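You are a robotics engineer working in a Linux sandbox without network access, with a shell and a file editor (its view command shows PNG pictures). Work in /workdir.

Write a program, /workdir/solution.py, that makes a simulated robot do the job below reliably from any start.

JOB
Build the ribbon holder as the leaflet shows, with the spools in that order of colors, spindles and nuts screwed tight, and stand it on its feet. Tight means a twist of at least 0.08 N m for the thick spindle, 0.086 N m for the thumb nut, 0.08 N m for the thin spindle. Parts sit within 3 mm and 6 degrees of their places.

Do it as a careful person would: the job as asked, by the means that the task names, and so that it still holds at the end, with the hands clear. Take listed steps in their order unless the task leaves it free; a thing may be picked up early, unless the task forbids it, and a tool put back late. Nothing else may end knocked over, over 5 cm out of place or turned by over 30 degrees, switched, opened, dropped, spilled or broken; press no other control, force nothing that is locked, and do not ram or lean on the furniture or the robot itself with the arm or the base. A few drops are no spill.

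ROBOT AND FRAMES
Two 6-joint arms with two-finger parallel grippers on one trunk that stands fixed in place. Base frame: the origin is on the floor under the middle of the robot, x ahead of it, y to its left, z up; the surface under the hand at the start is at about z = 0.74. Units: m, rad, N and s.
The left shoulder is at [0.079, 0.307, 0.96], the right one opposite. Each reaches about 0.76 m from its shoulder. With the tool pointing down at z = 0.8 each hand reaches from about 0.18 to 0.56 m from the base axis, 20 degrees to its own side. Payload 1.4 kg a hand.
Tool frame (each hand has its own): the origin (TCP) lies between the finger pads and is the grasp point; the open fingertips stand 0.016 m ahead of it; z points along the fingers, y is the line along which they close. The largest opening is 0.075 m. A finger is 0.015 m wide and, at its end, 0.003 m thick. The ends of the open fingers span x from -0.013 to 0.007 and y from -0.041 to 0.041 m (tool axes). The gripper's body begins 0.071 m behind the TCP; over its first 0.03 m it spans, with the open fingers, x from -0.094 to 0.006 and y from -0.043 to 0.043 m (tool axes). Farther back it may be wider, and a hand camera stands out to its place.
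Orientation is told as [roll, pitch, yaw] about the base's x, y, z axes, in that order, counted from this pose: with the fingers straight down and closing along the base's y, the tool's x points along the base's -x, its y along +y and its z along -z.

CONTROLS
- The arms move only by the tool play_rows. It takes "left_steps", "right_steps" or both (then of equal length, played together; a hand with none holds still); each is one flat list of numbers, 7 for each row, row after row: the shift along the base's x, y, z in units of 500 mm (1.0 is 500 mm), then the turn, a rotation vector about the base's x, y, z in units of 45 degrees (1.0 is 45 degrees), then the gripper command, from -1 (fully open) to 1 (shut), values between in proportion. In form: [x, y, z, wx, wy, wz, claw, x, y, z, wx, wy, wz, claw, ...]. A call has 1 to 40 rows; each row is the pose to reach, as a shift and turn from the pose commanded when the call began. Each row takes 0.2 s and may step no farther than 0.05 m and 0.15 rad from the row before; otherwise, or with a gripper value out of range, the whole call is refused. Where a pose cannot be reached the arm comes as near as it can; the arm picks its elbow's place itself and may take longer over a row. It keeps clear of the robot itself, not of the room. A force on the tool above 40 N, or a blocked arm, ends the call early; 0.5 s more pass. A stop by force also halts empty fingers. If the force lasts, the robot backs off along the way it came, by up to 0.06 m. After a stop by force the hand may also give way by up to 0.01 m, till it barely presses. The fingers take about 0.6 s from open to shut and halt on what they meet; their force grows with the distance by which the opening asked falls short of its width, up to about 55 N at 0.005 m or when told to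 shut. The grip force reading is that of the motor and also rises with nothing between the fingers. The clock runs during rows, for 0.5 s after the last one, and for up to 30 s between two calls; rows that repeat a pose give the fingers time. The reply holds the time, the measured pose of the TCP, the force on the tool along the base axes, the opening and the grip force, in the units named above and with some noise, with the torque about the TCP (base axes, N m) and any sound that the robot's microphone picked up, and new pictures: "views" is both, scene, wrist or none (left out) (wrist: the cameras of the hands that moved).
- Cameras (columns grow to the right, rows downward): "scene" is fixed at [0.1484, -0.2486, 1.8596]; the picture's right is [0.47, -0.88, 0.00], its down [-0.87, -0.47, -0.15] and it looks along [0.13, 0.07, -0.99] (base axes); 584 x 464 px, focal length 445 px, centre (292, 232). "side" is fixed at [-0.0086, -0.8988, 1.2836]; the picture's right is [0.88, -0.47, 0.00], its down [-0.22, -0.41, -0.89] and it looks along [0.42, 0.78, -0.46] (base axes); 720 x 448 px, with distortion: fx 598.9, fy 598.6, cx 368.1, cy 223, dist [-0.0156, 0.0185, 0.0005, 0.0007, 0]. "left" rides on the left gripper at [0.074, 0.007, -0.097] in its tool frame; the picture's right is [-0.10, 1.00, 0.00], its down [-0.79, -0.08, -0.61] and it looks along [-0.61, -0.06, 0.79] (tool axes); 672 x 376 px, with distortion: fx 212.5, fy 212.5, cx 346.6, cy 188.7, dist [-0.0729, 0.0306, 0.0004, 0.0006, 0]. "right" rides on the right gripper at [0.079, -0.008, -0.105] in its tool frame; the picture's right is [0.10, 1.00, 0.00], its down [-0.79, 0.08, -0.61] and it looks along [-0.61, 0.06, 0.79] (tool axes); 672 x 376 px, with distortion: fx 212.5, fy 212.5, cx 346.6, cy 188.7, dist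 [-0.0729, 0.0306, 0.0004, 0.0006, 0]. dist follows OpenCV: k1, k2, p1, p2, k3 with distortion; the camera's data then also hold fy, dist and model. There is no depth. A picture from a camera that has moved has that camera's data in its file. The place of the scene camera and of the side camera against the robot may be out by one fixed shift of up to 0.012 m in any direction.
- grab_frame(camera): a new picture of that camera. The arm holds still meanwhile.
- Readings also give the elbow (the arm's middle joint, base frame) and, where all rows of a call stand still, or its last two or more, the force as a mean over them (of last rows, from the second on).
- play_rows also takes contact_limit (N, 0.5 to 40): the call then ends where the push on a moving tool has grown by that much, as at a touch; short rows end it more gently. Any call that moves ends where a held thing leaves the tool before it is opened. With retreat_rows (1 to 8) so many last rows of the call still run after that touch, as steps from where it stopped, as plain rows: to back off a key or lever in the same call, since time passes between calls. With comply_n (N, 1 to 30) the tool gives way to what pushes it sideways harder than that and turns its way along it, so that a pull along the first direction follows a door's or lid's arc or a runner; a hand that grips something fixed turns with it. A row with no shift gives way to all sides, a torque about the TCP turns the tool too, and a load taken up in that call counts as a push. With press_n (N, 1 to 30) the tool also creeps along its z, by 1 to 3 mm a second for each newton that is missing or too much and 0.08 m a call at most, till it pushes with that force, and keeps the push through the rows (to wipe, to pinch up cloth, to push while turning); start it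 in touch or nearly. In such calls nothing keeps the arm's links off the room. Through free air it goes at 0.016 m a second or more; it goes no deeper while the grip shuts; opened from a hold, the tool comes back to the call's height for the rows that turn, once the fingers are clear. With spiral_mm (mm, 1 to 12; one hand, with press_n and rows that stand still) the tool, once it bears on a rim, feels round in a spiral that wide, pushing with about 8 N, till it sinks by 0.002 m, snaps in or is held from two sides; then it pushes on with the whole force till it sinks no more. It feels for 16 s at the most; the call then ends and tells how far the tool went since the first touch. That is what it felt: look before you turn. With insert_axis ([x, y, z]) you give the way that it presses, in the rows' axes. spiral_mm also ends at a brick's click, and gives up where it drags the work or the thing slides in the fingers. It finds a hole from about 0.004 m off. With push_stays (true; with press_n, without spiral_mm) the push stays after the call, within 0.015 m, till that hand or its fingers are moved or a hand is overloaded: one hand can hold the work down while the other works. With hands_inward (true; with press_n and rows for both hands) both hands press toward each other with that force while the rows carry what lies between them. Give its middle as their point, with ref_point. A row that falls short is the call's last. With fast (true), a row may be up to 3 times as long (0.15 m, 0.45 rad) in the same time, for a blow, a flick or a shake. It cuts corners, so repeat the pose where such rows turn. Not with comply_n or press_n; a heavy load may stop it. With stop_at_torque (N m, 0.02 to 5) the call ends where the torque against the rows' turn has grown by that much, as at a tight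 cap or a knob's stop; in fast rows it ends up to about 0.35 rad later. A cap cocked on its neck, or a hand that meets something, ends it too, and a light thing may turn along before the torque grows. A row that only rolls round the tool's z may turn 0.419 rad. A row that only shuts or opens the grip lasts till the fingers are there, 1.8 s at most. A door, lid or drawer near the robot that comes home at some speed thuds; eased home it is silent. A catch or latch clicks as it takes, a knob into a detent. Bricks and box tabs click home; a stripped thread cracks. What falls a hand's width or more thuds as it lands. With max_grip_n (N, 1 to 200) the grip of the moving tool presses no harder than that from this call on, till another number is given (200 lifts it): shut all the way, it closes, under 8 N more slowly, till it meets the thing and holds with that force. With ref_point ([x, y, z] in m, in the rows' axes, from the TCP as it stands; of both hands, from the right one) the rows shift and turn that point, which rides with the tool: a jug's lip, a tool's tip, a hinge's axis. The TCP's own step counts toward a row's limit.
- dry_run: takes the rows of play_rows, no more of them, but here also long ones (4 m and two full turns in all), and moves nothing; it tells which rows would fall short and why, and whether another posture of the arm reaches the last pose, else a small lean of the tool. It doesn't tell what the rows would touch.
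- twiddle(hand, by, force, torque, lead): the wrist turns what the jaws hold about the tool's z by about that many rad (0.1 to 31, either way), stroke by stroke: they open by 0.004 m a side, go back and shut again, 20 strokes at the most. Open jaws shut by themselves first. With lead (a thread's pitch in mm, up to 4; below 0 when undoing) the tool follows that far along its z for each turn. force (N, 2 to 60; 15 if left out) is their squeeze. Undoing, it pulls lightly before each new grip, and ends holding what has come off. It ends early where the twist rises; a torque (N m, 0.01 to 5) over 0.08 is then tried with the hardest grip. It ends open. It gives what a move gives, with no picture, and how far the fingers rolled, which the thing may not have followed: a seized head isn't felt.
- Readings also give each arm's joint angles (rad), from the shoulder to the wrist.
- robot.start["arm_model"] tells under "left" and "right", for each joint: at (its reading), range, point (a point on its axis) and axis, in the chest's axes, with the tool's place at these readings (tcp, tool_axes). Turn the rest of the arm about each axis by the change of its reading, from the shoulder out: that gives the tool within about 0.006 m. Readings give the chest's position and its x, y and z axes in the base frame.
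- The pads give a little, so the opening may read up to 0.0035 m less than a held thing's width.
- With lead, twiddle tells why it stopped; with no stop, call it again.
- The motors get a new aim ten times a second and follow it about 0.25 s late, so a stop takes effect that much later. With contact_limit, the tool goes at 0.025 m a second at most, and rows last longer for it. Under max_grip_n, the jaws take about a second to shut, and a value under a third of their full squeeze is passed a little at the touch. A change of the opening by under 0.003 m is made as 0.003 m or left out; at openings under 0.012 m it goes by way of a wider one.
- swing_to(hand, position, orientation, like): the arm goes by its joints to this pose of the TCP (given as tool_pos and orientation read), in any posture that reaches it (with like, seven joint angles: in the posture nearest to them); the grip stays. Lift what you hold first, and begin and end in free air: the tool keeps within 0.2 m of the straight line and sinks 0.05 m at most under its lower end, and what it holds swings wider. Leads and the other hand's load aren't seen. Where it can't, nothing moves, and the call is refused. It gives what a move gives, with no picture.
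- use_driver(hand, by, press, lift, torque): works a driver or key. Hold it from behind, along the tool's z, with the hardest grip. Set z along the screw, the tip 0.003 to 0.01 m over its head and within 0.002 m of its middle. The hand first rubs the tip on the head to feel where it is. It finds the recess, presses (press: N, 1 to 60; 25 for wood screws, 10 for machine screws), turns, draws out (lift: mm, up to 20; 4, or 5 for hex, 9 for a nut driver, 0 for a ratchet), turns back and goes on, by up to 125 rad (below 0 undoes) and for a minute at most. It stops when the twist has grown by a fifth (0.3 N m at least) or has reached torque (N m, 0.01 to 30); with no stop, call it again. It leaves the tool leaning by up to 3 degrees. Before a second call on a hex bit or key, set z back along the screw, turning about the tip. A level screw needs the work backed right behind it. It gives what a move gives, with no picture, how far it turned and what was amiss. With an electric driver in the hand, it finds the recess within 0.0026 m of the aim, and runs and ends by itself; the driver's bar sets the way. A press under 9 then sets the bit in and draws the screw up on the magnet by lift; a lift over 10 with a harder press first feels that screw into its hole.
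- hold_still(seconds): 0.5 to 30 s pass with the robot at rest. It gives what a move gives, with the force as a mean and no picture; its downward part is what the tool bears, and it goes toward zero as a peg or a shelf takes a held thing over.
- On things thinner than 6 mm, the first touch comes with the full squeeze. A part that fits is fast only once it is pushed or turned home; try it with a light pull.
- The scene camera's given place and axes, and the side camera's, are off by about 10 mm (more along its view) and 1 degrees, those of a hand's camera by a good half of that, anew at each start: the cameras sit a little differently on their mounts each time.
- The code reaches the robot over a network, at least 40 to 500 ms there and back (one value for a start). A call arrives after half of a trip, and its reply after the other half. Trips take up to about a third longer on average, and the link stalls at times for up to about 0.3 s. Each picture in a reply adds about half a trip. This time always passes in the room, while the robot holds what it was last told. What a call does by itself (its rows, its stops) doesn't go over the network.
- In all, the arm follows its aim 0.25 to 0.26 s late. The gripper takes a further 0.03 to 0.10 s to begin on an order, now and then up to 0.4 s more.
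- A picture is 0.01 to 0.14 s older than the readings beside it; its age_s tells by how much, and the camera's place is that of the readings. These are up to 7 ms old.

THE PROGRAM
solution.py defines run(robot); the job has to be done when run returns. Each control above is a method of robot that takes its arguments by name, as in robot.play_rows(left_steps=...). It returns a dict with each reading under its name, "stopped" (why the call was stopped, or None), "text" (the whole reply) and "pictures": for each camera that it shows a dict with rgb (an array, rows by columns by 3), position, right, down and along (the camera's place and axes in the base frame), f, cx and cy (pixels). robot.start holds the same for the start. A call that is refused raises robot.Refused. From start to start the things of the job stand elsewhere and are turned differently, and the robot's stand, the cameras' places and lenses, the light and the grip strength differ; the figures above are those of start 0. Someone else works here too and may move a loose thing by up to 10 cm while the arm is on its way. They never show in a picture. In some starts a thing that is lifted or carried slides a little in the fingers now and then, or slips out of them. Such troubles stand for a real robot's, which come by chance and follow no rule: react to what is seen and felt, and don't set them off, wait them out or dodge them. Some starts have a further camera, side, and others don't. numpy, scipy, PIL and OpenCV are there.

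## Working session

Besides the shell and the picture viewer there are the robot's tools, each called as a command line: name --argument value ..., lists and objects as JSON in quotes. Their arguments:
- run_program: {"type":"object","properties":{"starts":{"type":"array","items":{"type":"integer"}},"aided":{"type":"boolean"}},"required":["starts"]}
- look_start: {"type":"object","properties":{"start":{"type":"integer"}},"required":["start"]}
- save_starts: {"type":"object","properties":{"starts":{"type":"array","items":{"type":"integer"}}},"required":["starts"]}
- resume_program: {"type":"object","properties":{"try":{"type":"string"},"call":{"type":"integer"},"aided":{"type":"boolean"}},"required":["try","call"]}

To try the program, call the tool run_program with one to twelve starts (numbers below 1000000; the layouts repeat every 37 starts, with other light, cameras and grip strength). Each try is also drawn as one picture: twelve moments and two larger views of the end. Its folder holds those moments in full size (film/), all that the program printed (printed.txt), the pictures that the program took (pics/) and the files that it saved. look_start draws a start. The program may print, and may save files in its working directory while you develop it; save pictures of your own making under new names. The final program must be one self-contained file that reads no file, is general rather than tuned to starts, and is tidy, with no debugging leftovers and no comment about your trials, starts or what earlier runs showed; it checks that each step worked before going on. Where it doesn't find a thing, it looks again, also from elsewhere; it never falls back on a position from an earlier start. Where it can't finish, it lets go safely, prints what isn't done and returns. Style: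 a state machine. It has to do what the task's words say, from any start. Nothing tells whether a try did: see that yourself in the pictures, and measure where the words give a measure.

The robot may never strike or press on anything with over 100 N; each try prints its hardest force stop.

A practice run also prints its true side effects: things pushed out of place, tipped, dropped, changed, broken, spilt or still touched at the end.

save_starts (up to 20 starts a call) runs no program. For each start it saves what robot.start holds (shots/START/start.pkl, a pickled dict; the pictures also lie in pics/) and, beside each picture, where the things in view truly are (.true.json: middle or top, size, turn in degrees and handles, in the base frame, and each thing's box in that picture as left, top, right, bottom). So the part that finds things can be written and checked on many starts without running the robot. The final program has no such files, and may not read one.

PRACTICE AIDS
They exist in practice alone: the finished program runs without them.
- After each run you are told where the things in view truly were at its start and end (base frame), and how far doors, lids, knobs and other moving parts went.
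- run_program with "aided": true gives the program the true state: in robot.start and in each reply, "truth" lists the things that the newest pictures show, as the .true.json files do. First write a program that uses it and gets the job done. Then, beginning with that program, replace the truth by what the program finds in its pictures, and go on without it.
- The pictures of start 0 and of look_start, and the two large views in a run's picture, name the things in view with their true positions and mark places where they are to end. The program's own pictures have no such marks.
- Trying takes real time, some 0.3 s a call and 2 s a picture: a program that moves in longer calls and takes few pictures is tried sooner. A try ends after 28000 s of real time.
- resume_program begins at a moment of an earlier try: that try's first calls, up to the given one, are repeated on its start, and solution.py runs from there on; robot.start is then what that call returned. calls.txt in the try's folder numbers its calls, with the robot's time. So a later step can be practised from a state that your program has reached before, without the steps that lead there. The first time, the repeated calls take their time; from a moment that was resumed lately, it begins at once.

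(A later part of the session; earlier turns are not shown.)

```bash
cd /workdir; cat src/p9_job.py
```

```text
# ---------------------------------------------------------------------------
# The job
# ---------------------------------------------------------------------------

STACKS = {"thin": ("pink", "orange", "teal", "blue", "purple"), "thick": ("red", "yellow", "green")}
ORDER = ("thick", "thin", "rail", *STACKS["thin"], *STACKS["thick"], "plain panel", *NUTS)
# Where each part ends, in the frame of the threaded panel.
SEATS = {name: Pose((*HOLE[name], 0)) for name in HOLE}
SEATS.update({name: Pose((*HOLE[spindle], count * SPOOLS[name][1][4]))
              for spindle, names in STACKS.items() for count, name in enumerate(names, 1)})
SEATS["plain panel"] = Pose((0, 0, BODY + PANEL))
NUT_SPINDLE = dict(zip(NUTS, STACKS))
SEATS.update({name: Pose((*HOLE[NUT_SPINDLE[name]], BODY + PANEL + NUT_HEIGHT)) for name in NUTS})
# The length of thread that each screwed part has to go down.
THREADS = {"thick": 0.01, "thin": 0.01, **dict.fromkeys(NUTS, STUD - PANEL)}
# The state that puts each part on.
MOUNTING = {"rail": "push_in", "plain panel": "lay_on", **dict.fromkeys(SPOOLS, "slip_on"),
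            **dict.fromkeys(THREADS, "start_thread")}
# So many troubles are put up with at one step of the leaflet.
PATIENCE = 10
# The tool's pose on a panel that it grips by its rounded edge.
SIDE_GRIP = Pose((0.036, -0.003, -PANEL / 2), [(0, 0, -1), (-1, 0, 0), (0, 1, 0)])
# The plain panel is the same either way up.
FLIPS = (Pose(), Pose((0, 0, -PANEL), about(0, math.pi)))


class Job:
    """The state machine. Each state does a step, checks it and names the next."""

    def __init__(self, robot):
        self.link = Link(robot)
        self.left, self.right = self.arms = [Arm(self.link, hand) for hand in ("left", "right")]
        self.scene = Scene(self.arms)
        self.eyes = Eyes(self.scene)
        self.hands = Hands(self.scene, self.eyes)
        self.things = self.scene.things
        self.views, self.landmarks = [], None
        self.to_do = list(ORDER)
        self.tight, self.threading, self.stands = set(), False, False
        self.troubles = collections.Counter()
        self.state, self.failed = "survey", None

    @property
    def holder(self):
        return self.things[HOLDER]

    @property
    def part(self):
        return self.things[self.to_do[0]]

    @property
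    def seat(self):
        return self.holder.pose @ SEATS[self.part.name]

    @property
    def setbacks(self):
        """How many troubles there have been at the present step of the leaflet."""
        return self.troubles[len(self.to_do)]

    def take_views(self, arm, postures):
        for joints in postures:
            self.views.append(self.scene.view_from(arm, joints))
            mark_spools(self.views[-1])
        self.scene.park(arm)

    def take_stock(self):
        """Calibrates the arms and lists the things that the pictures so far show."""
        poses, _ = calibrate(self.arms, self.views)
        panel = make_panel(HOLDER)
        panel.pose = find_flat_panel(panel, self.views)
        if panel.pose is None:
            raise Trouble("the threaded panel is not to be seen")
        for view in self.views:
            mark_panel(view, panel, self.scene.standing(self.things.get(panel.name)))
        poses, _ = calibrate(self.arms, self.views)
        near = nearest_views(self.views, panel, panel.pose, 4)
        panel.pose, _ = pin_down(panel, near, panel.pose, 0.02, LYING)
        board = find_board(self.views, panel)
        if board is None:
            raise Trouble("the board and its racks are not to be seen")
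        self.scene.board = make_board(board)
        things = [panel, *racked_things(board)]
        things += [make_spool(name, SPOOLS[name][1], poses[name]) for name in SPOOLS if name in poses]
        self.things.clear()
        self.things.update({thing.name: thing for thing in things})
        for name, pose in zip(NUTS, find_nuts(self.views, self.scene)):
            self.things[name] = make_nut(name, pose)
        self.landmarks = np.array([pose.p for pose in poses.values()])

    def survey(self):
        """Looks over the table from high up with both arms; a repeat looks from elsewhere."""
        aside = self.setbacks % 3 * np.array([0.08, 0, 0, 0, 0, 0.25])
        for arm in self.arms:
            self.scene.park(arm)
            arm.shake([arm.aimed_joints])
        for arm in self.arms:
            self.take_views(arm, (LOOKOUTS + aside) * MIRROR[arm.hand])
        self.take_stock()
        return "look_closer"

    def look_closer(self):
        """Looks from near by in many postures, which pins the calibration down, until all parts are found."""
        for arm in self.arms:
            used = [view.joints for view in self.views if view.arm is arm][len(LOOKOUTS):]
            self.take_views(arm, varied_postures(self.scene, arm, self.landmarks, 9, used))
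        self.take_stock()
        missing = [name for name in ORDER if name not in self.things]
        if missing:
            self.landmarks = self.scene.board.pose(grid(0.15, *BOARD_HALF))
            raise Trouble("not to be seen: " + ", ".join(missing))
        return "place_holder"

    def unfit_from_above(self, pose):
        """How badly a pose of the holder suits work on its spindles with the hand upright."""
        radii = np.linalg.norm((pose(HOLES) - ROOT["right"])[:, :2], axis=1)
        racked = [thing.pose.p[:2] for thing in self.scene.standing() if thing.name in RACK_Y]
        if (span(pose(SEATS[self.part.name].p) - ROOT["right"]) > 0.448
                or (racked and cdist(pose(HOLES)[:, :2], racked).min() < 0.07)):
            return math.inf
        return 6 * max(0.0, radii.max() - 0.38, 0.28 - radii.min())

    def unfit_from_side(self, pose):
        """How badly a pose of the holder suits work with the hand level."""
        tool = pose @ SEATS["plain panel"] @ SIDE_GRIP
        if joint_room(inverse("right", tool)) < 0:
            return math.inf
        room = min(joint_room(self.right.solve(tool.backed(back))) for back in (0, 0.04))
        handle = min(map(span, pose(HOLES) - ROOT["right"]))
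        beyond = 2 * max(0.0, handle - 0.5) + 8 * max(0.0, handle - 0.535)
        if self.to_do:
            beyond += 1.5 * max(0.0, span(pose.p - ROOT["left"]) - 0.52)
        return 3 * max(0.0, 0.15 - room) + beyond if room > 0.04 else math.inf

    def place_holder(self):
        """Brings the holder to where the right arm can do the next step on it."""
        if self.to_do and self.part.name != "plain panel":
            turns = (0.0, -0.3, 0.3, -0.6, 0.6) if self.holder.handles else (0.0,)
            self.hands.arrange(self.unfit_from_above, turns)
            return "take_part" if self.holder.handles else "gather"
        turns = wrap(np.radians(np.arange(-130, -29, 8)) - self.holder.pose.yaw)
        self.hands.arrange(self.unfit_from_side, (0.0, *turns))
        return "take_panel" if self.to_do else "stand_up"

    def gather(self):
        """Brings in the loose parts that are awkward to get at, while the holder is still low."""
        for thing in self.scene.standing():
            if thing.name in LOOSE and not any(grasp_for(self.scene, arm, thing, FORWARD_LEAN[:4]) for arm in self.arms):
                self.hands.relocate(thing)
        return "take_part"

    def take_part(self):
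        """Takes the next round part into the right hand, unless the holder keeps both hands from it."""
        part = self.part
        if (part.name in LOOSE and self.holder in neighbours(self.scene, part)
                and not any(grasp_for(self.scene, arm, part, ANY_LEAN) for arm in self.arms[::-1])):
            return "make_room"
        self.hands.fetch(part, SMALL_LEAN if part.name in SPOOLS else (0.0,))
        return MOUNTING[part.name]

    def make_room(self):
        """Moves the holder away from the next part, and brings that part into the open."""
        place = self.part.pose.p

        def unfitness(pose):
            if cdist(pose(RIM)[:, :2], [place[:2]]).min() < HAND_LENGTH + 0.015:
                return math.inf
            return 6 * max(0.0, min(map(span, pose(HOLES) - ROOT["right"])) - 0.43)

        self.hands.arrange(unfitness, (0.0, -0.5, 0.5), [self.part])
        for _ in range(3):
            self.hands.relocate(self.part)
            if span(self.part.pose.p - place) > 0.02:
                return "place_holder"
        raise Trouble(f"neither hand can get at the {self.part.name}")

    def start_thread(self):
        """Sets a spindle or nut on its thread and turns it once; a nut then can't fall off."""
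        arm, name, thread = self.right, self.part.name, THREADS[self.part.name]
        home = self.hands.line_up(
            SEATS[name], lambda seat: orbit(arm, seat, arm.held, -ROLL, ROLL, 1.0)[0], thread + 0.014)
        up = self.holder.pose.axis
        touch = self.hands.feel_rim(home.shifted(thread * up), 0.008)
        if name == "thick":
            # Its thread begins right at the tip, so there is no drop to be felt.
            spot = self.hands.set_on(touch, 0.007)
        else:
            spot = self.hands.feel_in(touch, 0.007, 0.002)
        found, self.threading = self.seat.shifted(spot), True
        self.hands.stroke(found.shifted(thread * up), 0.016)
        if name not in NUTS:
            return "try_thread"
        self.hands.ease(found, views="wrist")
        if self.eyes.locate(self.holder, arm.look()) and span((arm.pose @ arm.held).p - self.seat.p) > 0.007:
            self.threading = False
            raise Trouble(f"the {name} is beside its stud")
        return "tighten"

    def reach_thread(self):
        """Takes hold again of a spindle or nut that stands on its thread, and turns it once."""
        arm, part, held = self.right, self.part, in_fingers(self.part.tips)
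        self.scene.make_way(arm)
        arm.set_opening(part.width + 2 * FINGER_ROOM)
        pose = orbit(arm, part.pose, held, -ROLL, ROLL, 1.0)[0]
        self.scene.travel(arm, pose.backed(0.055))
        self.hands.take(arm, part, pose, held, 0.055)
        self.threading = True
        self.hands.stroke(part.pose, 0.016, stop_at_torque=0.09)
        return "try_thread"

    def try_thread(self):
        """Pulls lightly at the part: if its thread has taken, the holder comes along."""
        arm, name, start = self.right, self.part.name, self.right.pose
        sunk, self.threading = np.linalg.norm((start @ arm.held).p - self.seat.p) < 0.009, False
        for _ in range(2):
            self.hands.hoist(arm, 0.007)
            view = arm.look()
            lift = self.eyes.lift_of_holder(self.holder, SEATS[name], view, arm.pose.p[2] - start.p[2])
            if sunk and not self.eyes.locate(self.holder, view) if lift is None else lift > 0.004:
                break
        else:
            raise Trouble(f"the thread of the {name} didn't take")
        arm.slide(start.shifted(-0.002 * UP), 0.01, fading=3, free=False, views="wrist")
        drift = (arm.pose @ arm.held).p - self.seat.p
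        self.holder.pose = self.holder.pose.shifted(drift * (1, 1, 0))
        self.eyes.locate(self.holder, arm.look())
        return "tighten"

    def tighten(self):
        """Screws the part down until the twist stops a fresh stroke at once.

        Pressed on the board as it is, the holder only turns along at a far
        greater twist than is asked for, so that too shows the part tight.
        """
        arm, part, seat = self.right, self.part, self.seat
        arm.load, arm.held, part.pose = None, in_fingers(part.tips), seat
        stopped = self.threading = False
        for _ in range(32):
            home, yaw = stopped, self.holder.pose.yaw
            self.hands.regrip(part, seat)
            stopped = self.hands.stroke(seat, PRESS, stop_at_torque=0.15 if home else 0.09)
            self.hands.ease(seat, views="wrist")
            self.eyes.locate(self.holder, arm.look())
            if span(self.seat.p - seat.p) > 0.003:
                part.pose = seat = self.seat
            turned_along = wrap(yaw - self.holder.pose.yaw) > 0.35
            if turned_along or (home and stopped and arm.joints[5] < 0.6 - ROLL):
                self.tight.add(part.name)
                arm.set_opening(part.width + 2 * FINGER_ROOM)
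                self.hands.withdraw(arm)
                return "check_part"
        raise Trouble(f"the {part.name} doesn't get tight")

    def stance_over(self, seat, rise):
        arm = self.right
        stance = best_stance(
            self.scene, arm, seat, [arm.held], min(WIDEST, arm.load.width + 0.012),
            lambda pose: [pose.shifted(part * rise * UP) for part in (0, 0.5, 1)], [arm.load])
        if stance is None:
            raise Trouble(f"the hand has no room to put the {arm.load.name} in")
        return stance.pose

    def push_in(self):
        """Puts the rail's dowel into its hole."""
        arm, dowel = self.right, ROD_FOOT["rail"][1]
        home = self.hands.line_up(SEATS["rail"], lambda seat: self.stance_over(seat, 0.05), dowel + 0.014)
        up = self.holder.pose.axis
        self.hands.feel_in(self.hands.feel_rim(home.shifted(dowel * up), 0.011), 0.01, 0.004)
        arm.slide(home.shifted(-0.02 * up), fading=3, free=False)
        arm.relax()
        arm.let_go(0.006)
        self.hands.withdraw(arm, 0.05, up)
        return "check_part"

    def slip_on(self):
        """Slips a spool over its spindle, down to its place or as far as the hand can follow."""
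        arm, spool = self.right, self.part
        x, y, level = SEATS[spool.name].p
        lowest = max(level + 0.001, BODY + STUD - 0.074 - spool.tips)
        rise = BODY + STUD + spool.height + 0.016 - lowest
        goal = self.hands.line_up(Pose((x, y, lowest)), lambda seat: self.stance_over(seat, rise), rise)
        up = self.holder.pose.axis
        self.hands.feel_in(goal.shifted((BODY + spool.height - lowest) * up), 0.012, 0.005)
        arm.slide(goal, 0.007, fading=4, free=False)
        if (arm.pose.p - goal.p) @ up > 0.008:
            raise Trouble(f"the {spool.name} spool stuck on its spindle")
        arm.let_go(0.006)
        spool.pose = self.seat
        self.hands.withdraw(arm, BODY + STUD - lowest - spool.tips + 0.01, up)
        return "check_part"

    def take_panel(self):
        """Takes the plain panel out of its rack, by its rounded edge."""
        arm, panel = self.right, self.part
        self.eyes.find(panel)
        self.scene.make_way(arm)
        grasp = max((panel.pose @ flip @ SIDE_GRIP for flip in FLIPS), key=lambda pose: joint_room(
            np.array([arm.solve(pose), arm.solve(pose.backed(0.04))])))
        arm.set_opening(PANEL + 2 * FINGER_ROOM)
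        self.scene.travel(arm, grasp.backed(0.04))
        self.hands.take(arm, panel, grasp, SIDE_GRIP.inverse(), 0.04)
        self.hands.withdraw(arm, 0.035)
        return "lay_on"

    def lay_on(self):
        """Lowers the plain panel over the studs, guided by the left hand's camera."""
        arm = self.right
        over = arm.solve(self.seat.shifted((STUD + 0.025) * UP) @ arm.held.inverse())
        aside = [over + (-0.38, -drawn_in, drawn_in, 0, 0, 0) for drawn_in in np.arange(0, 0.55, 0.1)]
        self.scene.travel(arm, max(aside, key=lambda joints: min(0.025, self.scene.clearance(arm, joints))))
        view, studs = self.eyes.sight_studs(self.left, self.holder, 2 * self.setbacks)
        up = studs.axis
        self.scene.travel(arm, studs.shifted((PANEL + 0.025) * up) @ arm.held.inverse())
        for height in (0.018, 0.009):
            arm.slide(studs.shifted((PANEL + height) * up) @ arm.held.inverse(), 0.01)
            arm.held = arm.pose.inverse() @ self.eyes.watch(arm, self.left.look())
        goal = self.hands.find_studs(studs, view.camera.p)
        arm.slide(goal.shifted(-(STUD + 0.015) * up) @ arm.held.inverse(), 0.004, fading=5, free=False)
        if (self.eyes.watch(arm, self.left.look()).p - self.seat.p) @ up > 0.006:
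            raise Trouble("the plain panel doesn't go down")
        arm.relax()
        arm.let_go(0.005)
        self.hands.withdraw(arm, 0.04)
        return "check_part"

    def stand_up(self):
        """Takes the holder by its upper panel and stands it on the panels' straight edges."""
        arm, holder = self.right, self.holder
        grip = SEATS["plain panel"] @ SIDE_GRIP
        self.scene.make_way(arm)
        holder.width = PANEL
        arm.set_opening(PANEL + 2 * FINGER_ROOM)
        view = self.scene.view_from(arm, (holder.pose @ grip).backed(0.04))
        if not self.eyes.refine(holder, view) and self.failed != "stand_up":
            raise Trouble("the holder is not to be seen from the side")
        self.hands.take(arm, holder, holder.pose @ grip, grip.inverse(), 0.04)
        pose = plan_standing(self.scene, arm)
        self.hands.hoist(arm, 0.015)
        arm.lose_aim()
        self.scene.travel(arm, pose.shifted(0.025 * UP))
        arm.slide(pose.shifted(-0.012 * UP), 0.004, fading=5, free=False)
        arm.let_go(FINGER_ROOM)
        holder.pose = pose @ arm.held
        self.hands.withdraw(arm)
        return "inspect"

    def check_part(self):
        """Sees that the part sits at its place, and counts it to the holder."""
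        part, seat = self.part, SEATS[self.part.name]
        gap = self.eyes.height_over(part, self.holder, seat)
        if gap is None:
            self.complain(f"the {part.name} is not at its place")
            return "place_holder"
        if gap > 0.007 or part.name in THREADS.keys() - self.tight:
            self.complain(f"the {part.name} is not home")
            self.tight.discard(part.name)
            part.pose = self.seat.shifted(gap * UP)
            return "reach_thread" if part.name in THREADS else "place_holder"
        mount(self.holder, self.things.pop(self.to_do.pop(0)), seat)
        return "place_holder"

    def inspect(self):
        """Sees that the holder stands on its feet."""
        holder, pose = self.holder, self.holder.pose
        attitudes = [Pose(pose.p, about(2, bearing(pose.R[:, 1]) - math.pi / 2) @ axes)
                     for axes in (ON_FEET.R, np.eye(3))]
        for arm, goal in self.eyes.outlooks(holder):
            view = self.eyes.look_from(arm, goal)
            for holder.pose, state in zip(attitudes, ("finish", "place_holder")):
                if self.eyes.locate(holder, view):
                    return state
            holder.pose = pose
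        raise Trouble("the holder is not to be seen standing")

    def finish(self):
        self.stands = True
        for arm in self.arms:
            self.scene.park(arm)
        return "done"

    def recover(self):
        """Brings the arms to rest after a trouble, and picks the step to go on with."""
        for arm in self.arms:
            self.hands.come_to_rest(arm)
        mounting = self.failed in ("start_thread", "reach_thread", "try_thread", "tighten",
                                   "push_in", "slip_on", "lay_on", "check_part")
        if mounting and self.right.load:
            if self.threading:
                return "try_thread"
            self.scene.park(self.left)
            self.hands.lift_clear()
            afresh = self.hands.holds_askew() or self.setbacks % 3 == 0
            if not (afresh and self.part.name in LOOSE):
                return MOUNTING[self.part.name]
            self.hands.put_aside(self.right)
            return "place_holder"
        self.threading = False
        for arm in self.arms:
            self.hands.free(arm)
        if self.failed in ("survey", "look_closer", "inspect", "finish"):
            return self.failed
        return "check_part" if mounting else "inspect" if self.failed == "stand_up" else "place_holder"

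    def give_up(self):
        """Lets go safely and tells what isn't done."""
        for arm in self.arms:
            for skill in (self.hands.come_to_rest, self.hands.free, self.scene.park):
                try:
                    skill(arm)
                except Trouble as trouble:
                    print(f"While clearing the {arm.hand} hand: {trouble}.")
        if self.to_do:
            print("Not mounted:", ", ".join(self.to_do) + ".")
        if not self.stands:
            print("The holder has not been stood on its feet.")
        return "done"

    def complain(self, trouble):
        print(f"{self.state}: {trouble}.")
        self.troubles[len(self.to_do)] += 1

    def step(self):
        """Runs one state. Trouble leads to recovery, too much of it at one step to giving up."""
        if self.setbacks > PATIENCE:
            self.state = "give_up"
        try:
            self.state = getattr(self, self.state)()
        except Trouble as trouble:
            self.complain(trouble)
            if self.state != "recover":
                self.failed, self.state = self.state, "recover"


def mount(holder, part, seat):
    """Adds a part to the holder's shape, and notes by what the holder can now be carried."""
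    x, y, top = seat.p
    if part.name in HOLE:
        holder.solids += rod_solids(part.name, (x, y))
    elif part.name == "plain panel":
        holder.solids.append(Plate(panel_outline(), BODY, top))
        holder.marks = np.vstack([holder.marks, part.marks + (0, 0, top, 0, 0, 0, 0)])
    elif part.name in NUTS:
        holder.solids.append(nut_head(top, (x, y)))
    else:
        holder.plain_solids.append(Cylinder(part.width / 2 - 0.001, top - part.height, top - 0.002, (x, y)))
    if part.name in STACKS:
        holder.handles[part.name] = BODY, 0.006
    elif part.name == "plain panel":
        holder.handles = dict.fromkeys(STACKS, (top, 0.006))
    elif part.name in NUTS:
        holder.handles[NUT_SPINDLE[part.name]] = top + part.tips - 0.003, part.width


def run(robot):
    job = Job(robot)
    while job.state != "done":
        job.step()
```

```bash
cd /workdir; cat src/p8c_hands.py
```

```text
# ---------------------------------------------------------------------------
# Handling things
# ---------------------------------------------------------------------------

LIGHT_GRIP, FIRM_GRIP = 25, 55
ROLL, PRESS = 1.9, 0.032


def likeliest_spot(misses, capture=0.001):
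    """Where best to try for a hole next, counted from where it was seen, after misses at some spots."""
    spots = grid(0.0005, 0.005, 0.005)
    near = np.exp(-0.5 * (cdist(spots, np.reshape(misses, (-1, 3))) / capture) ** 2)
    chances = np.exp(-0.5 * (spots ** 2).sum(1) / 0.0016 ** 2) * (1 - 0.8 * near).prod(1)
    return spots[chances.argmax()]


class Hands:
    """The skills of which the steps of the job are made.

    `drift` is how far beside its aim the right hand's load has lately come down.
    """

    def __init__(self, scene, eyes):
        self.scene, self.eyes = scene, eyes
        self.left, self.right = scene.arms
        self.spots_tried = collections.defaultdict(list)
        self.drift = np.zeros(3)

    @property
    def holder(self):
        return self.scene.things[HOLDER]

    def withdraw(self, arm, distance=0.045, direction=None):
        """Draws a hand straight back, or along a direction, as far as it can reach."""
        pose = arm.pose
        direction = -pose.axis if direction is None else direction
        rows = [arm.solve(pose.shifted(part * direction))
                for part in np.linspace(0, distance, 2 + int(distance / 0.012))[1:]]
        arm.shake([row for row in rows if joint_room(row) > -0.05] or rows[:1], fading=3)

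    def pick(self, arm, thing, leans):
        """Takes up a round thing, after a last look from just above or, if that doesn't show it, from elsewhere."""
        self.scene.make_way(arm)
        opening, grasp, seen = thing.width + 2 * FINGER_ROOM, None, False
        for _ in range(5):
            grasp = grasp_for(self.scene, arm, thing, leans, steady=seen) or grasp
            if grasp is None:
                raise Trouble(f"the {arm.hand} hand can't get at the {thing.name}")
            above, before = grasp.pose.backed(0.055), thing.pose
            if seen and span(above.p - arm.pose.p) < 0.015 and angle_between(
                    above.R[:, 1], arm.pose.R[:, 1]) < 0.3:
                break
            arm.set_opening(opening)
            seen = self.eyes.locate(thing, self.scene.view_from(arm, above))
            if not seen:
                self.eyes.find(thing)
                self.scene.make_way(arm)
                seen = span(thing.pose.p - before.p) < 0.006
                if seen:
                    arm.set_opening(opening)
                    self.scene.travel(arm, above)
            shift = thing.pose.p - before.p
            still = np.linalg.norm(shift) < 0.003 and angle_between(thing.pose.axis, before.axis) < 0.1
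            grasp = grasp._replace(pose=grasp.pose.shifted(shift)) if still else None
        else:
            raise Trouble(f"the {thing.name} is not where it seemed to be")
        self.take(arm, thing, grasp.pose, grasp.held, 0.055)
        self.withdraw(arm, 0.03)

    def take(self, arm, thing, pose, held, distance):
        """Goes in along the fingers, from some distance, and grips a thing."""
        arm.shake(arm.line(pose.backed(distance), 0.01)[:-1]
                  + [arm.solve(pose.backed(part)) for part in np.linspace(distance, 0, 8)])
        if np.linalg.norm(arm.pose.p - pose.p) > 0.0025:
            arm.slide(pose)
        arm.grip(thing, LIGHT_GRIP if thing.name in SPOOLS else FIRM_GRIP)
        arm.take_up(thing, held.shifted(arm.pose.inverse()(pose.p) * (1, 0, 1)))

    def hoist(self, arm, height):
        """Lifts an arm's load by a small height; returns how much higher it had to aim."""
        start = arm.pose
        for rise in height + np.array([0.003, 0.009, 0.015]):
            arm.slide(start.shifted(rise * UP), fading=3, free=False)
            if arm.pose.p[2] - start.p[2] > height:
                break
        return rise

    def put_aside(self, arm, holder_goal=None):
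        """Sets an arm's load down at a free place on the board, as nearly level as may be."""
        thing, held = arm.load, arm.held
        opening = min(WIDEST, thing.width + 2 * FINGER_ROOM)
        places = free_places(self.scene, arm, holder_goal)
        for tilt in np.sign(held.axis[0]) * np.array(RELEASE_TILTS if thing.name in NUTS else RELEASE_TILTS[:2]):
            for place in places[:150]:
                level = resting(self.scene, thing, place.p, about(1, -tilt)).p[2]
                stance = best_stance(self.scene, arm, Pose((*place.p[:2], level + 0.001)),
                                     [held.turned(about(1, tilt))], opening, but=[thing])
                if stance:
                    self.scene.travel(arm, stance.pose.backed(0.02).shifted(0.015 * UP))
                    arm.slide(stance.pose, 0.007, fading=6, free=False)
                    arm.let_go(FINGER_ROOM)
                    axes = thing.pose.R if abs(tilt) > 0.5 else np.eye(3)
                    thing.pose = resting(self.scene, thing, middle_of(thing), axes)
                    self.withdraw(arm)
                    return
        raise Trouble(f"there is no free place for the {thing.name}")

    def put_back(self, arm):
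        """Returns an arm's load to where it was taken from."""
        pose = arm.origin @ arm.held.inverse()
        self.scene.travel(arm, pose.shifted(0.025 * UP))
        arm.slide(pose, 0.004, fading=6, free=False)
        arm.let_go(FINGER_ROOM)
        self.withdraw(arm)

    def lift_clear(self):
        """Lifts the right hand's load off the holder."""
        arm, height = self.right, 0.03
        if arm.load.name in SPOOLS:
            height = BOARD + PANEL + BODY + STUD + 0.016 + arm.load.height - (arm.pose @ arm.held).p[2]
        self.withdraw(arm, max(0.01, height), UP)

    def come_to_rest(self, arm):
        """Stops an arm pressing, and notes where its load may lie if it is gone."""
        if arm.load and not arm.holds(arm.load):
            thing, arm.load = arm.load, None
            pose = arm.pose @ arm.held
            if thing is self.holder:
                thing.pose = settled(pose)
            elif thing.name in LOOSE:
                thing.pose = resting(self.scene, thing, pose.p, np.eye(3))
            else:
                thing.pose = arm.origin
        if np.linalg.norm(arm.aim.p - read_pose(arm.link.reply, arm.hand).p) > 0.01:
            arm.relax()

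    def free(self, arm):
        """Leaves a hand empty and clear of things, whatever it was doing."""
        if arm.load:
            self.put_back(arm)
        elif self.scene.clearance(arm, arm.joints) < 0.02:
            if arm.claw > 0.99 and arm.opening > 0.002:
                arm.set_opening(arm.opening + 2 * FINGER_ROOM)
            self.withdraw(arm)

    def relocate(self, thing, holder_goal=None, bias=0.3):
        """Moves a loose part, if a hand can get at it, to where it is out of the way and handy.

        `bias` is how much worse the right hand's grasp may be than the left one's.
        """
        grasps = {arm: grasp_for(self.scene, arm, thing, ANY_LEAN) for arm in self.scene.arms}
        if any(grasps.values()):
            arm = min(filter(grasps.get, grasps), key=lambda arm: grasps[arm].cost + bias * (arm is self.left))
            self.pick(arm, thing, ANY_LEAN)
            self.put_aside(arm, holder_goal)
        elif any(pinch_for(self.scene, arm, thing) for arm in self.scene.arms):
            self.pinch_out(thing)
        elif min(span(thing.pose.p - root) for root in ROOT.values()) > 0.5:
            self.rake(thing)
        else:
            self.eyes.find(thing)

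    def pinch_out(self, nut):
        """Sets a nut that stands on its rim in the open, by a grip on its faces."""
        arm = self.right if pinch_for(self.scene, self.right, nut) else self.left
        self.scene.make_way(arm)
        arm.set_opening(PINCH_OPENING)
        above = pinch_for(self.scene, arm, nut).pose.backed(0.055)
        seen = self.eyes.locate(nut, self.scene.view_from(arm, above))
        grasp, wheel = pinch_for(self.scene, arm, nut), make_wheel(nut)
        if seen and grasp and span(grasp.pose.backed(0.055).p - above.p) < 0.025:
            self.take(arm, wheel, grasp.pose, in_fingers(wheel.tips), 0.055)
            self.withdraw(arm, 0.03)
            start = wheel.pose
            self.put_aside(arm)
            nut.pose = nut.pose.shifted(wheel.pose.p - start.p)
        self.eyes.find(nut)

    def rake(self, thing):
        """Draws a loose part that is out of reach nearer, with shut fingers laid on it."""
        self.eyes.find(thing)
        arm = min(self.scene.arms, key=lambda arm: span(thing.pose.p - ROOT[arm.hand]))
        away = thing.pose.p - ROOT[arm.hand]
        helds = [in_fingers(-0.003, lean).turned(about(2, roll), PAD)
                 for lean in (0.75, 0.9, 1.05) for roll in (-math.pi / 2, math.pi / 2)]
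        others = self.scene.standing(thing)
        goals = [thing.pose.shifted(-max(0.03, span(away) - 0.59) / math.cos(aside) * heading(bearing(away) + aside))
                 for aside in (0, 0.3, -0.3, 0.6, -0.6)]
        goals.sort(key=lambda goal: -min([thing.width] + [
            gap_to(other, np.linspace(thing.pose.p, goal.p, 5) - 0.01 * UP) for other in others]))
        for goal in goals:
            stance = self.slide_stance(arm, thing, goal, helds, (0, 0, 0), 0.0)
            if stance:
                self.drag(arm, thing, goal, stance, 0.0)
                return
        raise Trouble(f"neither hand can get at the {thing.name}")

    def fetch(self, thing, leans):
        """Takes a round part into the right hand, by way of nearer places if need be."""
        for attempt in range(5):
            if thing.name not in LOOSE or grasp_for(self.scene, self.right, thing, leans):
                break
            between = [other for other in self.scene.standing(thing) if other.name in LOOSE
                       and 0.46 < span(other.pose.p - ROOT["right"]) < span(thing.pose.p - ROOT["right"])]
            if attempt > 1 and between:
                self.relocate(min(between, key=lambda other: abs(other.pose.p[1])), bias=2.0)
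            self.relocate(thing, bias=2.0 if attempt else 0.3)
        self.pick(self.right, thing, leans)

    def arrange(self, unfitness, yaws, stuck=()):
        """Brings the holder to a place on the board that suits the next step, round the parts that are stuck."""
        seen, tried = False, []
        for _ in range(14):
            stuck = [*stuck, *(thing for thing in tried if tried.count(thing) > 1)]
            goal, in_way = plan_slide(self.scene, self.holder, unfitness, yaws, stuck)
            if goal is None:
                return
            if not seen:
                self.eyes.find(self.holder)
                seen = True
            elif in_way:
                for thing in in_way:
                    self.relocate(thing, goal)
                seen, tried = False, tried + in_way
            else:
                self.shift_holder(goal)
                self.eyes.find(self.holder)
        raise Trouble("the holder won't go to its place")

    def slide_stance(self, arm, thing, goal, helds, spot, opening):
        """The best stance at a spot of a thing that stays in reach all the way to a goal."""
        moves = [pose @ thing.pose.inverse() for pose in track(thing.pose, goal, 0.04)]

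        def way(pose):
            return [move @ pose for move in moves] + [
                end.shifted(0.03 * UP) for end in (pose, moves[-1] @ pose)]

        return best_stance(self.scene, arm, thing.pose @ Pose(spot), helds, opening, way, [thing])

    def drag(self, arm, thing, goal, stance, opening):
        """Slides a thing along with the fingertips pressed on it."""
        shift = (goal.p - thing.pose.p) * (1, 1, 0)
        self.scene.make_way(arm)
        arm.set_opening(opening)
        self.scene.travel(arm, stance.pose.shifted(0.03 * UP))
        arm.slide(stance.pose.shifted(0.008 * UP), 0.008, fading=5)
        pressing = stance.pose.shifted(-0.021 * UP)
        stopped = arm.play(arm.line(pressing, 0.003))
        aimed = moved = np.zeros(3)
        for _ in range(4):
            if stopped or span(shift - moved) < 0.006 or span(aimed - moved) > 0.06:
                break
            leg = np.linspace(aimed, aimed + shift - moved, 2 + int(span(shift - moved) / 0.01))
            stopped = arm.sweep([pressing.shifted(step) for step in leg])
            aimed, moved = leg[-1], (arm.pose.p - stance.pose.p) * (1, 1, 0)
        thing.pose = thing.pose.shifted(moved)
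        arm.relax()
        self.withdraw(arm, 0.04, UP)
        if stopped:
            raise Trouble(f"the {thing.name} didn't slide: {stopped}")

    def shift_holder(self, goal):
        """Moves the holder to a goal, or as far toward it as a hand can take it in one go."""
        holder, leans = self.holder, FORWARD_LEAN[:4] if self.holder.handles else FORWARD_LEAN
        helds = [in_fingers(0.003, lean) for lean in leans]
        spots = {(*HOLE[name], level): width for name, (level, width) in holder.handles.items()}
        for arm, part in itertools.product((self.right, self.left), (1.0, 0.7, 0.45)):
            stop = holder.pose.toward(goal, part)
            choices = [(self.slide_stance(arm, holder, stop, helds, spot, width + 0.024), width)
                       for spot, width in (spots or {(-0.003, 0, 0): 0.026}).items()]
            if any(stance for stance, _ in choices):
                stance, holder.width = min((choice for choice in choices if choice[0]),
                                           key=lambda choice: choice[0].cost)
                (self.lead if spots else self.drag)(arm, holder, stop, stance, holder.width + 0.024)
                return
        raise Trouble("the holder is out of reach")

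    def lead(self, arm, holder, goal, stance, opening):
        """Carries the holder, just clear of the board, by a spindle's stud or nut."""
        here = holder.pose
        self.scene.make_way(arm)
        arm.set_opening(opening)
        self.scene.travel(arm, stance.pose.backed(0.035))
        self.take(arm, holder, stance.pose, stance.pose.inverse() @ here, 0.035)
        rise = self.hoist(arm, 0.005)
        poses = [pose.shifted(rise * UP) @ arm.held.inverse() for pose in track(here, goal)]
        stopped = arm.sweep(poses)
        if stopped:
            raise Trouble(f"the holder didn't come along: {stopped}")
        arm.slide(poses[-1].shifted(-(rise + 0.002) * UP), fading=6, free=False)
        arm.let_go(0.012)
        holder.pose = settled(holder.pose)
        self.withdraw(arm, 0.035)

    def holds_askew(self):
        """Whether the right hand has a nut too far off its own axis to turn it."""
        return self.right.load.name in NUTS and angle_between(self.right.held.axis, -UP) > 0.15

    def line_up(self, seat, plan, rise):
        """Brings the right hand's load to some height over its seat on the holder.

        `plan` picks a tool pose for the seat's pose. Returns that pose, as
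        corrected by a look at the load and the holder. The look is taken from
        a little to the side, where the two don't overlap in the picture.
        """
        arm, name = self.right, self.right.load.name
        for _ in range(3):
            before = self.holder.pose
            pose = plan(before @ seat)
            placed = before.inverse() @ pose @ arm.held
            aside = 0.038 * unit(pose.R[:, 0] * (1, 1, 0))
            if name in HOLE:
                aside = (HOLE[name][0] + 0.068) * before.R[:, 0]
            view = self.scene.view_from(arm, pose.shifted(rise * UP - aside))
            self.eyes.gauge(arm, view)
            if self.holds_askew():
                raise Trouble(f"the {name} sits askew in the fingers")
            if not self.eyes.locate(self.holder, view):
                self.eyes.find(self.holder)
                self.scene.make_way(arm)
                continue
            goal = self.holder.pose @ placed @ arm.held.inverse()
            if span(goal.p - pose.p) < 0.015 and np.linalg.norm(turn_vector(goal.R @ pose.R.T)) < 0.1:
                arm.settle(goal.shifted(rise * self.holder.pose.axis))
                return goal
        raise Trouble(f"the {name} can't be lined up with its place")

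    def sink(self, touch, depth):
        """Lowers the load to some depth past a pose; returns how far past it the hand has got."""
        arm, up = self.right, self.holder.pose.axis
        hover = touch.shifted(0.006 * up)
        if (arm.pose.p - hover.p) @ up < -0.002:
            arm.shake(arm.line(arm.pose.shifted(0.005 * up), 0.005) + [arm.solve(hover)], fading=6)
        else:
            arm.slide(hover, fading=6)
        if (arm.pose.p - hover.p) @ up > 0.007:
            raise Trouble(f"the {arm.load.name} met something above its place")
        arm.slide(touch.shifted(-depth * up), 0.003, fading=6, free=False)
        return float((touch.p - arm.pose.p) @ up)

    def peck(self, touch, spot, depth, least=math.inf):
        """Sets the load down at a spot, counted from a pose; returns how far it sank and where.

        Only what sinks less than `least` has come down unguided, and shows the drift.
        """
        arm = self.right
        sunk, tip = self.sink(touch.shifted(spot - self.drift), depth), arm.held(arm.load.bottom)
        landed = (arm.pose(tip) - touch(tip)) * (1, 1, 0)
        if sunk < least:
            self.drift = (self.drift + 0.5 * (landed - spot)).clip(-0.004, 0.004)
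        return sunk, landed

    def feel_rim(self, touch, depth):
        """Corrects the pose at which the load bears on a rim, by setting it down beside the hole.

        What a picture has wrong in height, it has wrong along its line of sight.
        """
        arm = self.right
        sunk, _ = self.peck(touch, 0.005 * touch.R[:, 1] * (1, 1, 0), depth)
        sight = touch.R @ (arm.held(arm.load.bottom) - arm.mount.p)
        return touch.shifted(-sunk * sight / (sight @ self.holder.pose.axis))

    def feel_in(self, touch, depth, least):
        """Lowers the load at spot after spot, until it sinks past a rim; returns that spot."""
        tried = self.spots_tried[self.right.load.name]
        for _ in range(10):
            sunk, landed = self.peck(touch, likeliest_spot(tried), depth, least)
            if sunk > least:
                return landed
            tried.append(landed)
        del tried[:-3]
        raise Trouble(f"the {self.right.load.name} didn't go into its place")

    def set_on(self, touch, depth):
        """Sets the load down on a hole that can't be felt, where it is likeliest; returns that spot."""
        tried = self.spots_tried[self.right.load.name]
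        spot = likeliest_spot(tried, 0.0018)
        for _ in range(5):
            if span(self.peck(touch, spot, depth)[1] - spot) < 0.0012:
                break
        tried.append(spot)
        return spot

    def find_studs(self, studs, eye):
        """Sets the plain panel on the studs' tips again and again, until they go into its holes.

        `studs` is the frame of the tips as seen from `eye`, where the left
        hand's camera stays. Returns the pose to which the panel was last sent.
        """
        arm, tried = self.right, self.spots_tried["plain panel"]
        goal, spot = studs @ Pose((0, 0, PANEL)), np.zeros(3)
        for attempt in range(6):
            touch = goal @ arm.held.inverse()
            if self.sink(touch, 0.011) > 0.001:
                arm.slide(touch.shifted(-0.021 * UP), fading=6, free=False)
            holes = self.eyes.watch(arm, self.left.look())(HOLES - PANEL * UP)
            sights = studs(HOLES) - eye
            if (holes - studs(HOLES))[:, 2].max() < -0.005:
                return goal
            tips = eye + sights * ((holes - eye)[:, 2] / sights[:, 2])[:, None]
            landed = (holes - tips).mean(0)
            twist = wrap(bearing(holes[1] - holes[0]) - bearing(tips[1] - tips[0]))
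            if abs(twist) < 0.015:
                tried.append(landed)
            gain, last, spot = 0.6 if attempt else 0.9, spot, likeliest_spot(tried)
            goal = goal.turned(about(2, -gain * twist)).shifted(spot - last + gain * (last - landed))
        del tried[:-3]
        raise Trouble("the plain panel didn't go over the studs")

    def stroke(self, seat, press, **options):
        """Turns what the right hand grips clockwise, as far as the wrist goes.

        The hand presses by aiming some way below the seat. Tells whether the
        turn was stopped.
        """
        arm = self.right
        poses = orbit(arm, seat.shifted(-press * seat.axis), arm.held, arm.joints[5], ROLL, 0.13)
        return bool(arm.sweep(poses, **options))

    def ease(self, seat, **options):
        """Takes the press off the part that the right hand grips."""
        arm = self.right
        pose = orbit(arm, seat, arm.held, arm.joints[5], ROLL, 1.0)[0]
        arm.slide(pose, 0.015, fading=2, free=False, **options)

    def regrip(self, part, seat):
        """Takes the right hand back round a part, for the next stroke."""
        arm = self.right
        arm.set_opening(part.width + 2 * FINGER_ROOM)
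        if arm.sweep(orbit(arm, seat, arm.held, arm.joints[5], -ROLL, 0.3), fast=True):
            raise Trouble("the hand met something as it turned back")
        arm.grip(part, FIRM_GRIP)
```

```bash
cd /workdir; cat src/p8b_eyes.py
```

```text
# ---------------------------------------------------------------------------
# Keeping track of things
# ---------------------------------------------------------------------------

SWAYS = [turn((x, y, 0)) for x, y in itertools.product(np.radians(np.arange(-24, 25, 4)), repeat=2)]


def resting(scene, thing, place, axes):
    """The pose in which a thing with some axes rests on what is under a place."""
    corners = np.vstack([solid.corners for solid in thing.solids]) @ axes.T
    floor = BOARD if scene.on_board(place) else TABLE
    return Pose((*(place - corners.mean(0))[:2], floor - corners[:, 2].min()), axes)


def middle_of(thing):
    return thing.pose(np.vstack([solid.corners for solid in thing.solids]).mean(0))


class Eyes:
    """Finds things again and measures them, with the hands' cameras."""

    def __init__(self, scene):
        self.scene = scene

    def note_spool(self, spool, pose, view):
        """Takes over a spool's pose; one that is about level lies flat on what is under it."""
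        if angle_between(pose.axis, UP) < 0.1:
            sight, level = pose.p - view.camera.p, resting(self.scene, spool, pose.p, np.eye(3)).p[2]
            pose = Pose(pose.p + sight / sight[2] * np.clip(level - pose.p[2], -0.003, 0.003))
        spool.pose = pose

    def locate_spool(self, spool, view):
        """Looks for a spool where it was and, if it isn't there, for all of them anywhere."""
        pose, met = fit_spool(view, spool, spool.pose, self.scene.screens(spool))
        if met > 0.8 and ring_colour(view, spool, pose) in (spool.name, None):
            self.note_spool(spool, pose, view)
            return True
        found = spot_spools(view)
        for other in self.scene.standing():
            if other.name in found:
                pose = found[other.name]
                doubt = 0.01 + 0.05 * np.linalg.norm(pose.p - view.camera.p)
                if other is spool or span(pose.p - other.pose.p) > doubt:
                    self.note_spool(other, pose, view)
        return spool.name in found

    def fit_nut(self, nut, view, place):
        """Tries a nut upright, tipped onto its boss and its head's rim, on that rim alone, and upside down.

        The less a nut has to have turned since it was last seen, the likelier.
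        From straight above, the first and the last way look alike.
        """
        others, best = self.scene.screens(nut), (nut.pose, 0.0)
        steep = angle_between(view.camera.p - place, UP) < 0.3
        on_edge = self.scene.on_board(place, -0.019) and not self.scene.on_board(place, 0.012)
        for tilt in NUT_TILTS:
            change = abs(tilt - angle_between(nut.pose.axis, UP))
            if best[1] > 0.85 or (steep and change > 2.6):
                continue
            shape = make_nut(nut.name, overturned=tilt > 1)
            for yaw in YAWS[::2] if tilt % math.pi else (0.0,):
                start = resting(self.scene, nut, place, about(2, yaw) @ about(1, tilt))
                sway = 0.15 if tilt % math.pi or on_edge else 0.01
                pose, met = pin_down(shape, [view], start, 0.012, (0.01, 0.01, 0.003, sway, sway, sway), others)
                doubt = np.clip(0.06 * change, 0.05 * bool(tilt % math.pi), 0.09)
                best = max(best, (pose, met - doubt), key=lambda pair: pair[1])
        pose, met = best
        face = view.project(pose(circle(0.008, -0.003)[:, :3]))
        glare = sample(view.smooth(), face)[:, 0] > 220
        brass = sample(view.warmth(), face) > np.where(glare, 0.2, 0.6)
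        # The frame's x is to point down the slope, for grips with the fingers level.
        axes = about(2, bearing(pose.axis)) @ about(1, angle_between(pose.axis, UP))
        return Pose(pose.p, axes), met * (brass.mean() > 0.4)

    def guesses(self, thing, view):
        """Yields fits of a thing to a picture, first where it was and then farther off."""
        others = self.scene.screens(thing)
        if thing.name in NUTS:
            yield self.fit_nut(thing, view, middle_of(thing))
            places = [pose.p for pose in find_nuts([view], self.scene)
                      if all(span(pose.p - other.pose.p) > 0.02 for other in others)]
            for place in sorted(places, key=lambda place: span(place - thing.pose.p))[:3]:
                yield self.fit_nut(thing, view, place)
        elif thing.name in RACK_Y:
            foot = (*thing.pose.p[:2], BOARD + RACK_TOP)
            yield pin_down(thing, [view], Pose(foot), 0.012, STANDING, others)
            starts = [Pose(foot, sway) for sway in SWAYS]
            pose, _ = search(thing, [view], starts, grid(0.002, 0.012, 0.012), others)
            pose, met = pin_down(thing, [view], pose, 0.003, STANDING, others)
            yield pose, met - 0.08
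        elif thing.name == HOLDER:
            yield pin_down(thing, [view], settled(thing.pose), 0.0045, LYING_NEAR, others)
            for reach, yaws in ((0.015, (-4, 0, 4)), (0.045, range(-30, 31, 5)),
                                (0.12, range(-45, 46, 5)), (0.1, range(50, 311, 5))):
                starts = [settled(thing.pose).turned(about(2, math.radians(yaw))) for yaw in yaws]
                pose, _ = search(thing, [view], starts, grid(0.0025, reach, reach), others)
                pose, met = pin_down(thing, [view], pose, 0.003, LYING_NEAR, others, (-0.03, 0, 0.03))
                yield pose, met - min(0.12, 3 * span(pose.p - thing.pose.p))
        else:
            for reach in (0.015, 0.05):
                yield pin_down(thing, [view], thing.pose, reach, IN_SLOT, others)

    def locate(self, thing, view):
        """Takes a thing's pose from a picture; tells whether the picture shows it."""
        if thing.name in SPOOLS:
            return self.locate_spool(thing, view)
        best = (thing.pose, 0.0)
        for count, fitted in enumerate(self.guesses(thing, view)):
            best = max(best, fitted, key=lambda pair: pair[1])
            if best[1] > (0.8, 0.66, 0.6)[min(count, 2)]:
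                break
        if best[1] > 0.5:
            thing.pose = best[0]
        return best[1] > 0.5

    def viewpoint(self, arm, thing, above=0.03):
        """A stance from which an arm's camera has a good view of a thing."""
        top = max(thing.pose(solid.corners)[:, 2].max() for solid in thing.solids)
        place = Pose((*middle_of(thing)[:2], max(top + above, BOARD + 0.09)))
        aside, yaws = 0.03, YAWS
        if abs(thing.pose.axis[2]) < 0.5 and isinstance(thing.solids[0], Plate):
            aside, yaws = -0.015, bearing(thing.pose.axis) + np.array([0, math.pi]) + YAWS[:5, None] - YAWS[2]
        helds = [in_fingers(0.0, lean).shifted((aside - 0.05 * lean, 0, 0)) for lean in FORWARD_LEAN]
        return best_stance(self.scene, arm, place, helds, WIDEST, lambda pose: [pose], yaws=yaws.ravel())

    def vantages(self, arm, points, slant, lowest=0.0):
        """Yields postures that show some points at about a slant from above, the nearest first.

        The fingertips stay above the height `lowest`.
        """
        postures, eyes, distances = postures_facing(arm, points, 80000)
        sights = eyes - (*points.mean(0)[:2], points[:, 2].max())
        costs = np.linalg.norm(sights, axis=1) + 0.25 * np.abs(np.arccos(unit(sights)[:, 2]) - slant)
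        costs[np.isinf(distances).any(1)] = np.inf
        for joints in postures[np.argsort(costs)[:np.isfinite(costs).sum()]]:
            if (arm.true_pose(joints)(FINGERTIPS)[:, 2].min() > lowest
                    and self.scene.clearance(arm, joints, WIDEST) > 0.035 and self.scene.allows(arm, joints)):
                yield joints

    def look_from(self, arm, goal):
        self.scene.make_way(arm)
        if not arm.load and arm.opening < WIDEST - 0.005:
            arm.set_opening(WIDEST)
        return self.scene.view_from(arm, goal)

    def outlooks(self, thing):
        """Yields arms with goals from which to look for a thing, the likeliest first."""
        arms = [arm for arm in self.scene.arms[::-1] if not arm.load]
        for arm in arms:
            stance = self.viewpoint(arm, thing)
            if stance:
                yield arm, stance.pose
        yield from sorted(((arm, joints) for arm in arms for joints in LOOKOUTS * MIRROR[arm.hand]),
                          key=lambda out: span(forward(out[0].hand, out[1]).p - thing.pose.p))

    def find(self, thing):
        """Looks at a thing, or for it from all around; returns the view that shows it."""
        for arm, goal in self.outlooks(thing):
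            view = self.look_from(arm, goal)
            if self.locate(thing, view):
                return view
        raise Trouble(f"the {thing.name} is not to be seen")

    def gauge(self, arm, view):
        """Measures where an arm's load truly sits in its fingers."""
        thing, tool = arm.load, arm.pose
        others = self.scene.screens(thing)
        most = 0.8 if thing.name in NUTS else 0.3
        # A rod's slide and its lean look alike; which it is shows when it is set down.
        step, reach, margin = (0.025, 0, 0.05) if thing.name in HOLE else (0.05, 0.009, 0.12)
        starts = [tool @ arm.held.turned(about(1, angle), PAD) for angle in np.arange(-most, most + 0.01, step)]
        start, _ = search(thing, [view], starts, grid(0.001, reach, 0.002, reach, axes=tool.R), others)
        as_taken, as_found = (fit(thing, [view], guess, IN_HAND, others, tool.R)
                              for guess in (tool @ arm.held, start))
        best = as_found if as_found[1] > max(0.5, as_taken[1] + margin) else as_taken
        if best[1] < 0.3:
            raise Trouble(f"the {thing.name} is not to be seen in the fingers")
        arm.held = tool.inverse() @ best[0]

    def watch(self, arm, view):
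        """Where an arm's load is, in a picture of the other hand's camera."""
        thing, start = arm.load, arm.pose @ arm.held
        others = self.scene.screens(thing)
        starts = [start.turned(about(2, yaw)) for yaw in np.radians((-4, -2, 0, 2, 4))]
        pose, _ = search(thing, [view], starts, grid(0.002, 0.014, 0.014, 0.008), others)
        pose, met, _ = fit(thing, [view], pose, (0.01,) * 3 + (0.05,) * 3, others, reaches=(5, 3, 2, 1.5, 1.5))
        if met < 0.45:
            raise Trouble(f"the {thing.name} is not to be seen in the fingers")
        return pose

    def sight_studs(self, arm, holder, skipped):
        """Takes an arm to where it sees the holder from above; returns the view and the studs' frame.

        So many of the best postures are `skipped`.
        """
        arm.set_opening(WIDEST)
        for attempt in range(3):
            before, corners = holder.pose, holder.pose(0.6 * CORNERS + (BODY + STUD + PANEL) * UP)
            vantages = self.vantages(arm, corners, 0.3, corners[0, 2] + 0.05)
            joints = next(itertools.islice(vantages, skipped + attempt, None), LOOKOUTS[-1] * MIRROR[arm.hand])
            view = self.scene.view_from(arm, joints)
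            if self.locate(holder, view) and span(holder.pose.p - before.p) < 0.03:
                studs = Thing("studs", [rod_solids(name, HOLE[name])[1] for name in ("thick", "thin")])
                pose, _, _ = fit(studs, [view], holder.pose, (0.001, 0.001, 0.0003, 0, 0, 0.015),
                                 reaches=(2, 1.5, 1.5))
                return view, pose @ Pose((0, 0, BODY + STUD))
        raise Trouble(f"the {arm.hand} hand's camera doesn't see the studs")

    def refine(self, thing, view):
        """Corrects a thing's pose a little in every way; tells whether the picture bears it out."""
        others = self.scene.screens(thing)
        starts = [thing.pose.turned(about(2, yaw)) for yaw in (-0.04, 0, 0.04)]
        pose, _ = search(thing, [view], starts, grid(0.002, 0.012, 0.012, 0.012), others)
        pose, met, _ = fit(thing, [view], pose, (0.005,) * 3 + (0.03,) * 3, others, reaches=(6, 4, 3, 2, 1.5, 1.5))
        if met > 0.45:
            thing.pose = pose
        return met > 0.45

    def lift_of_holder(self, holder, seat, view, rise):
        """How far a picture shows the holder lifted at a seat, by a hand that has risen so far, or None."""
        others, centre = self.scene.screens(holder), holder.pose(seat.p)
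        tilts = np.linspace(-0.12, 0.12, 5)
        starts = [holder.pose.turned(turn(vector), centre)
                  for vector in itertools.product(tilts, tilts, np.arange(-0.42, 0.15, 0.06))]
        shifts = grid(0.002, 0.008, 0.008, rise / 2 + 0.005) + (rise / 2 + 0.002) * UP
        pose, _ = search(holder, [view], starts, shifts, others)
        pose, met, _ = fit(holder, [view], pose, (0.005,) * 3 + (0.05,) * 3, others,
                           reaches=(7, 5, 4, 3, 2, 1.5, 1.5))
        return float(pose(seat.p)[2] - centre[2]) if met > 0.5 else None

    def height_over(self, thing, holder, seat):
        """How far above its seat on the holder a part is, or None if no picture shows it there."""
        corners = holder.pose(np.vstack([CORNERS - PANEL * UP, HOLES + (BODY + STUD) * UP]))
        views = (self.look_from(arm, joints) for arm in self.scene.arms[::-1]
                 for joints in itertools.islice(self.vantages(arm, corners, 0.8), 0, 20, 10))
        for view in itertools.chain([self.find(holder)], (v for v in views if self.locate(holder, v))):
            others, start = self.scene.screens(thing), holder.pose @ seat
            shifts = np.arange(-0.002, 0.015, 0.001)[:, None] * start.axis
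            pose, _ = search(thing, [view], [start], shifts, others)
            pose, met, _ = fit(thing, [view], pose, (0.0007, 0.0007, 0.003, 0.02, 0.02, 0.01), others)
            if met > 0.5:
                return float((pose.p - start.p) @ start.axis)
        return None
```

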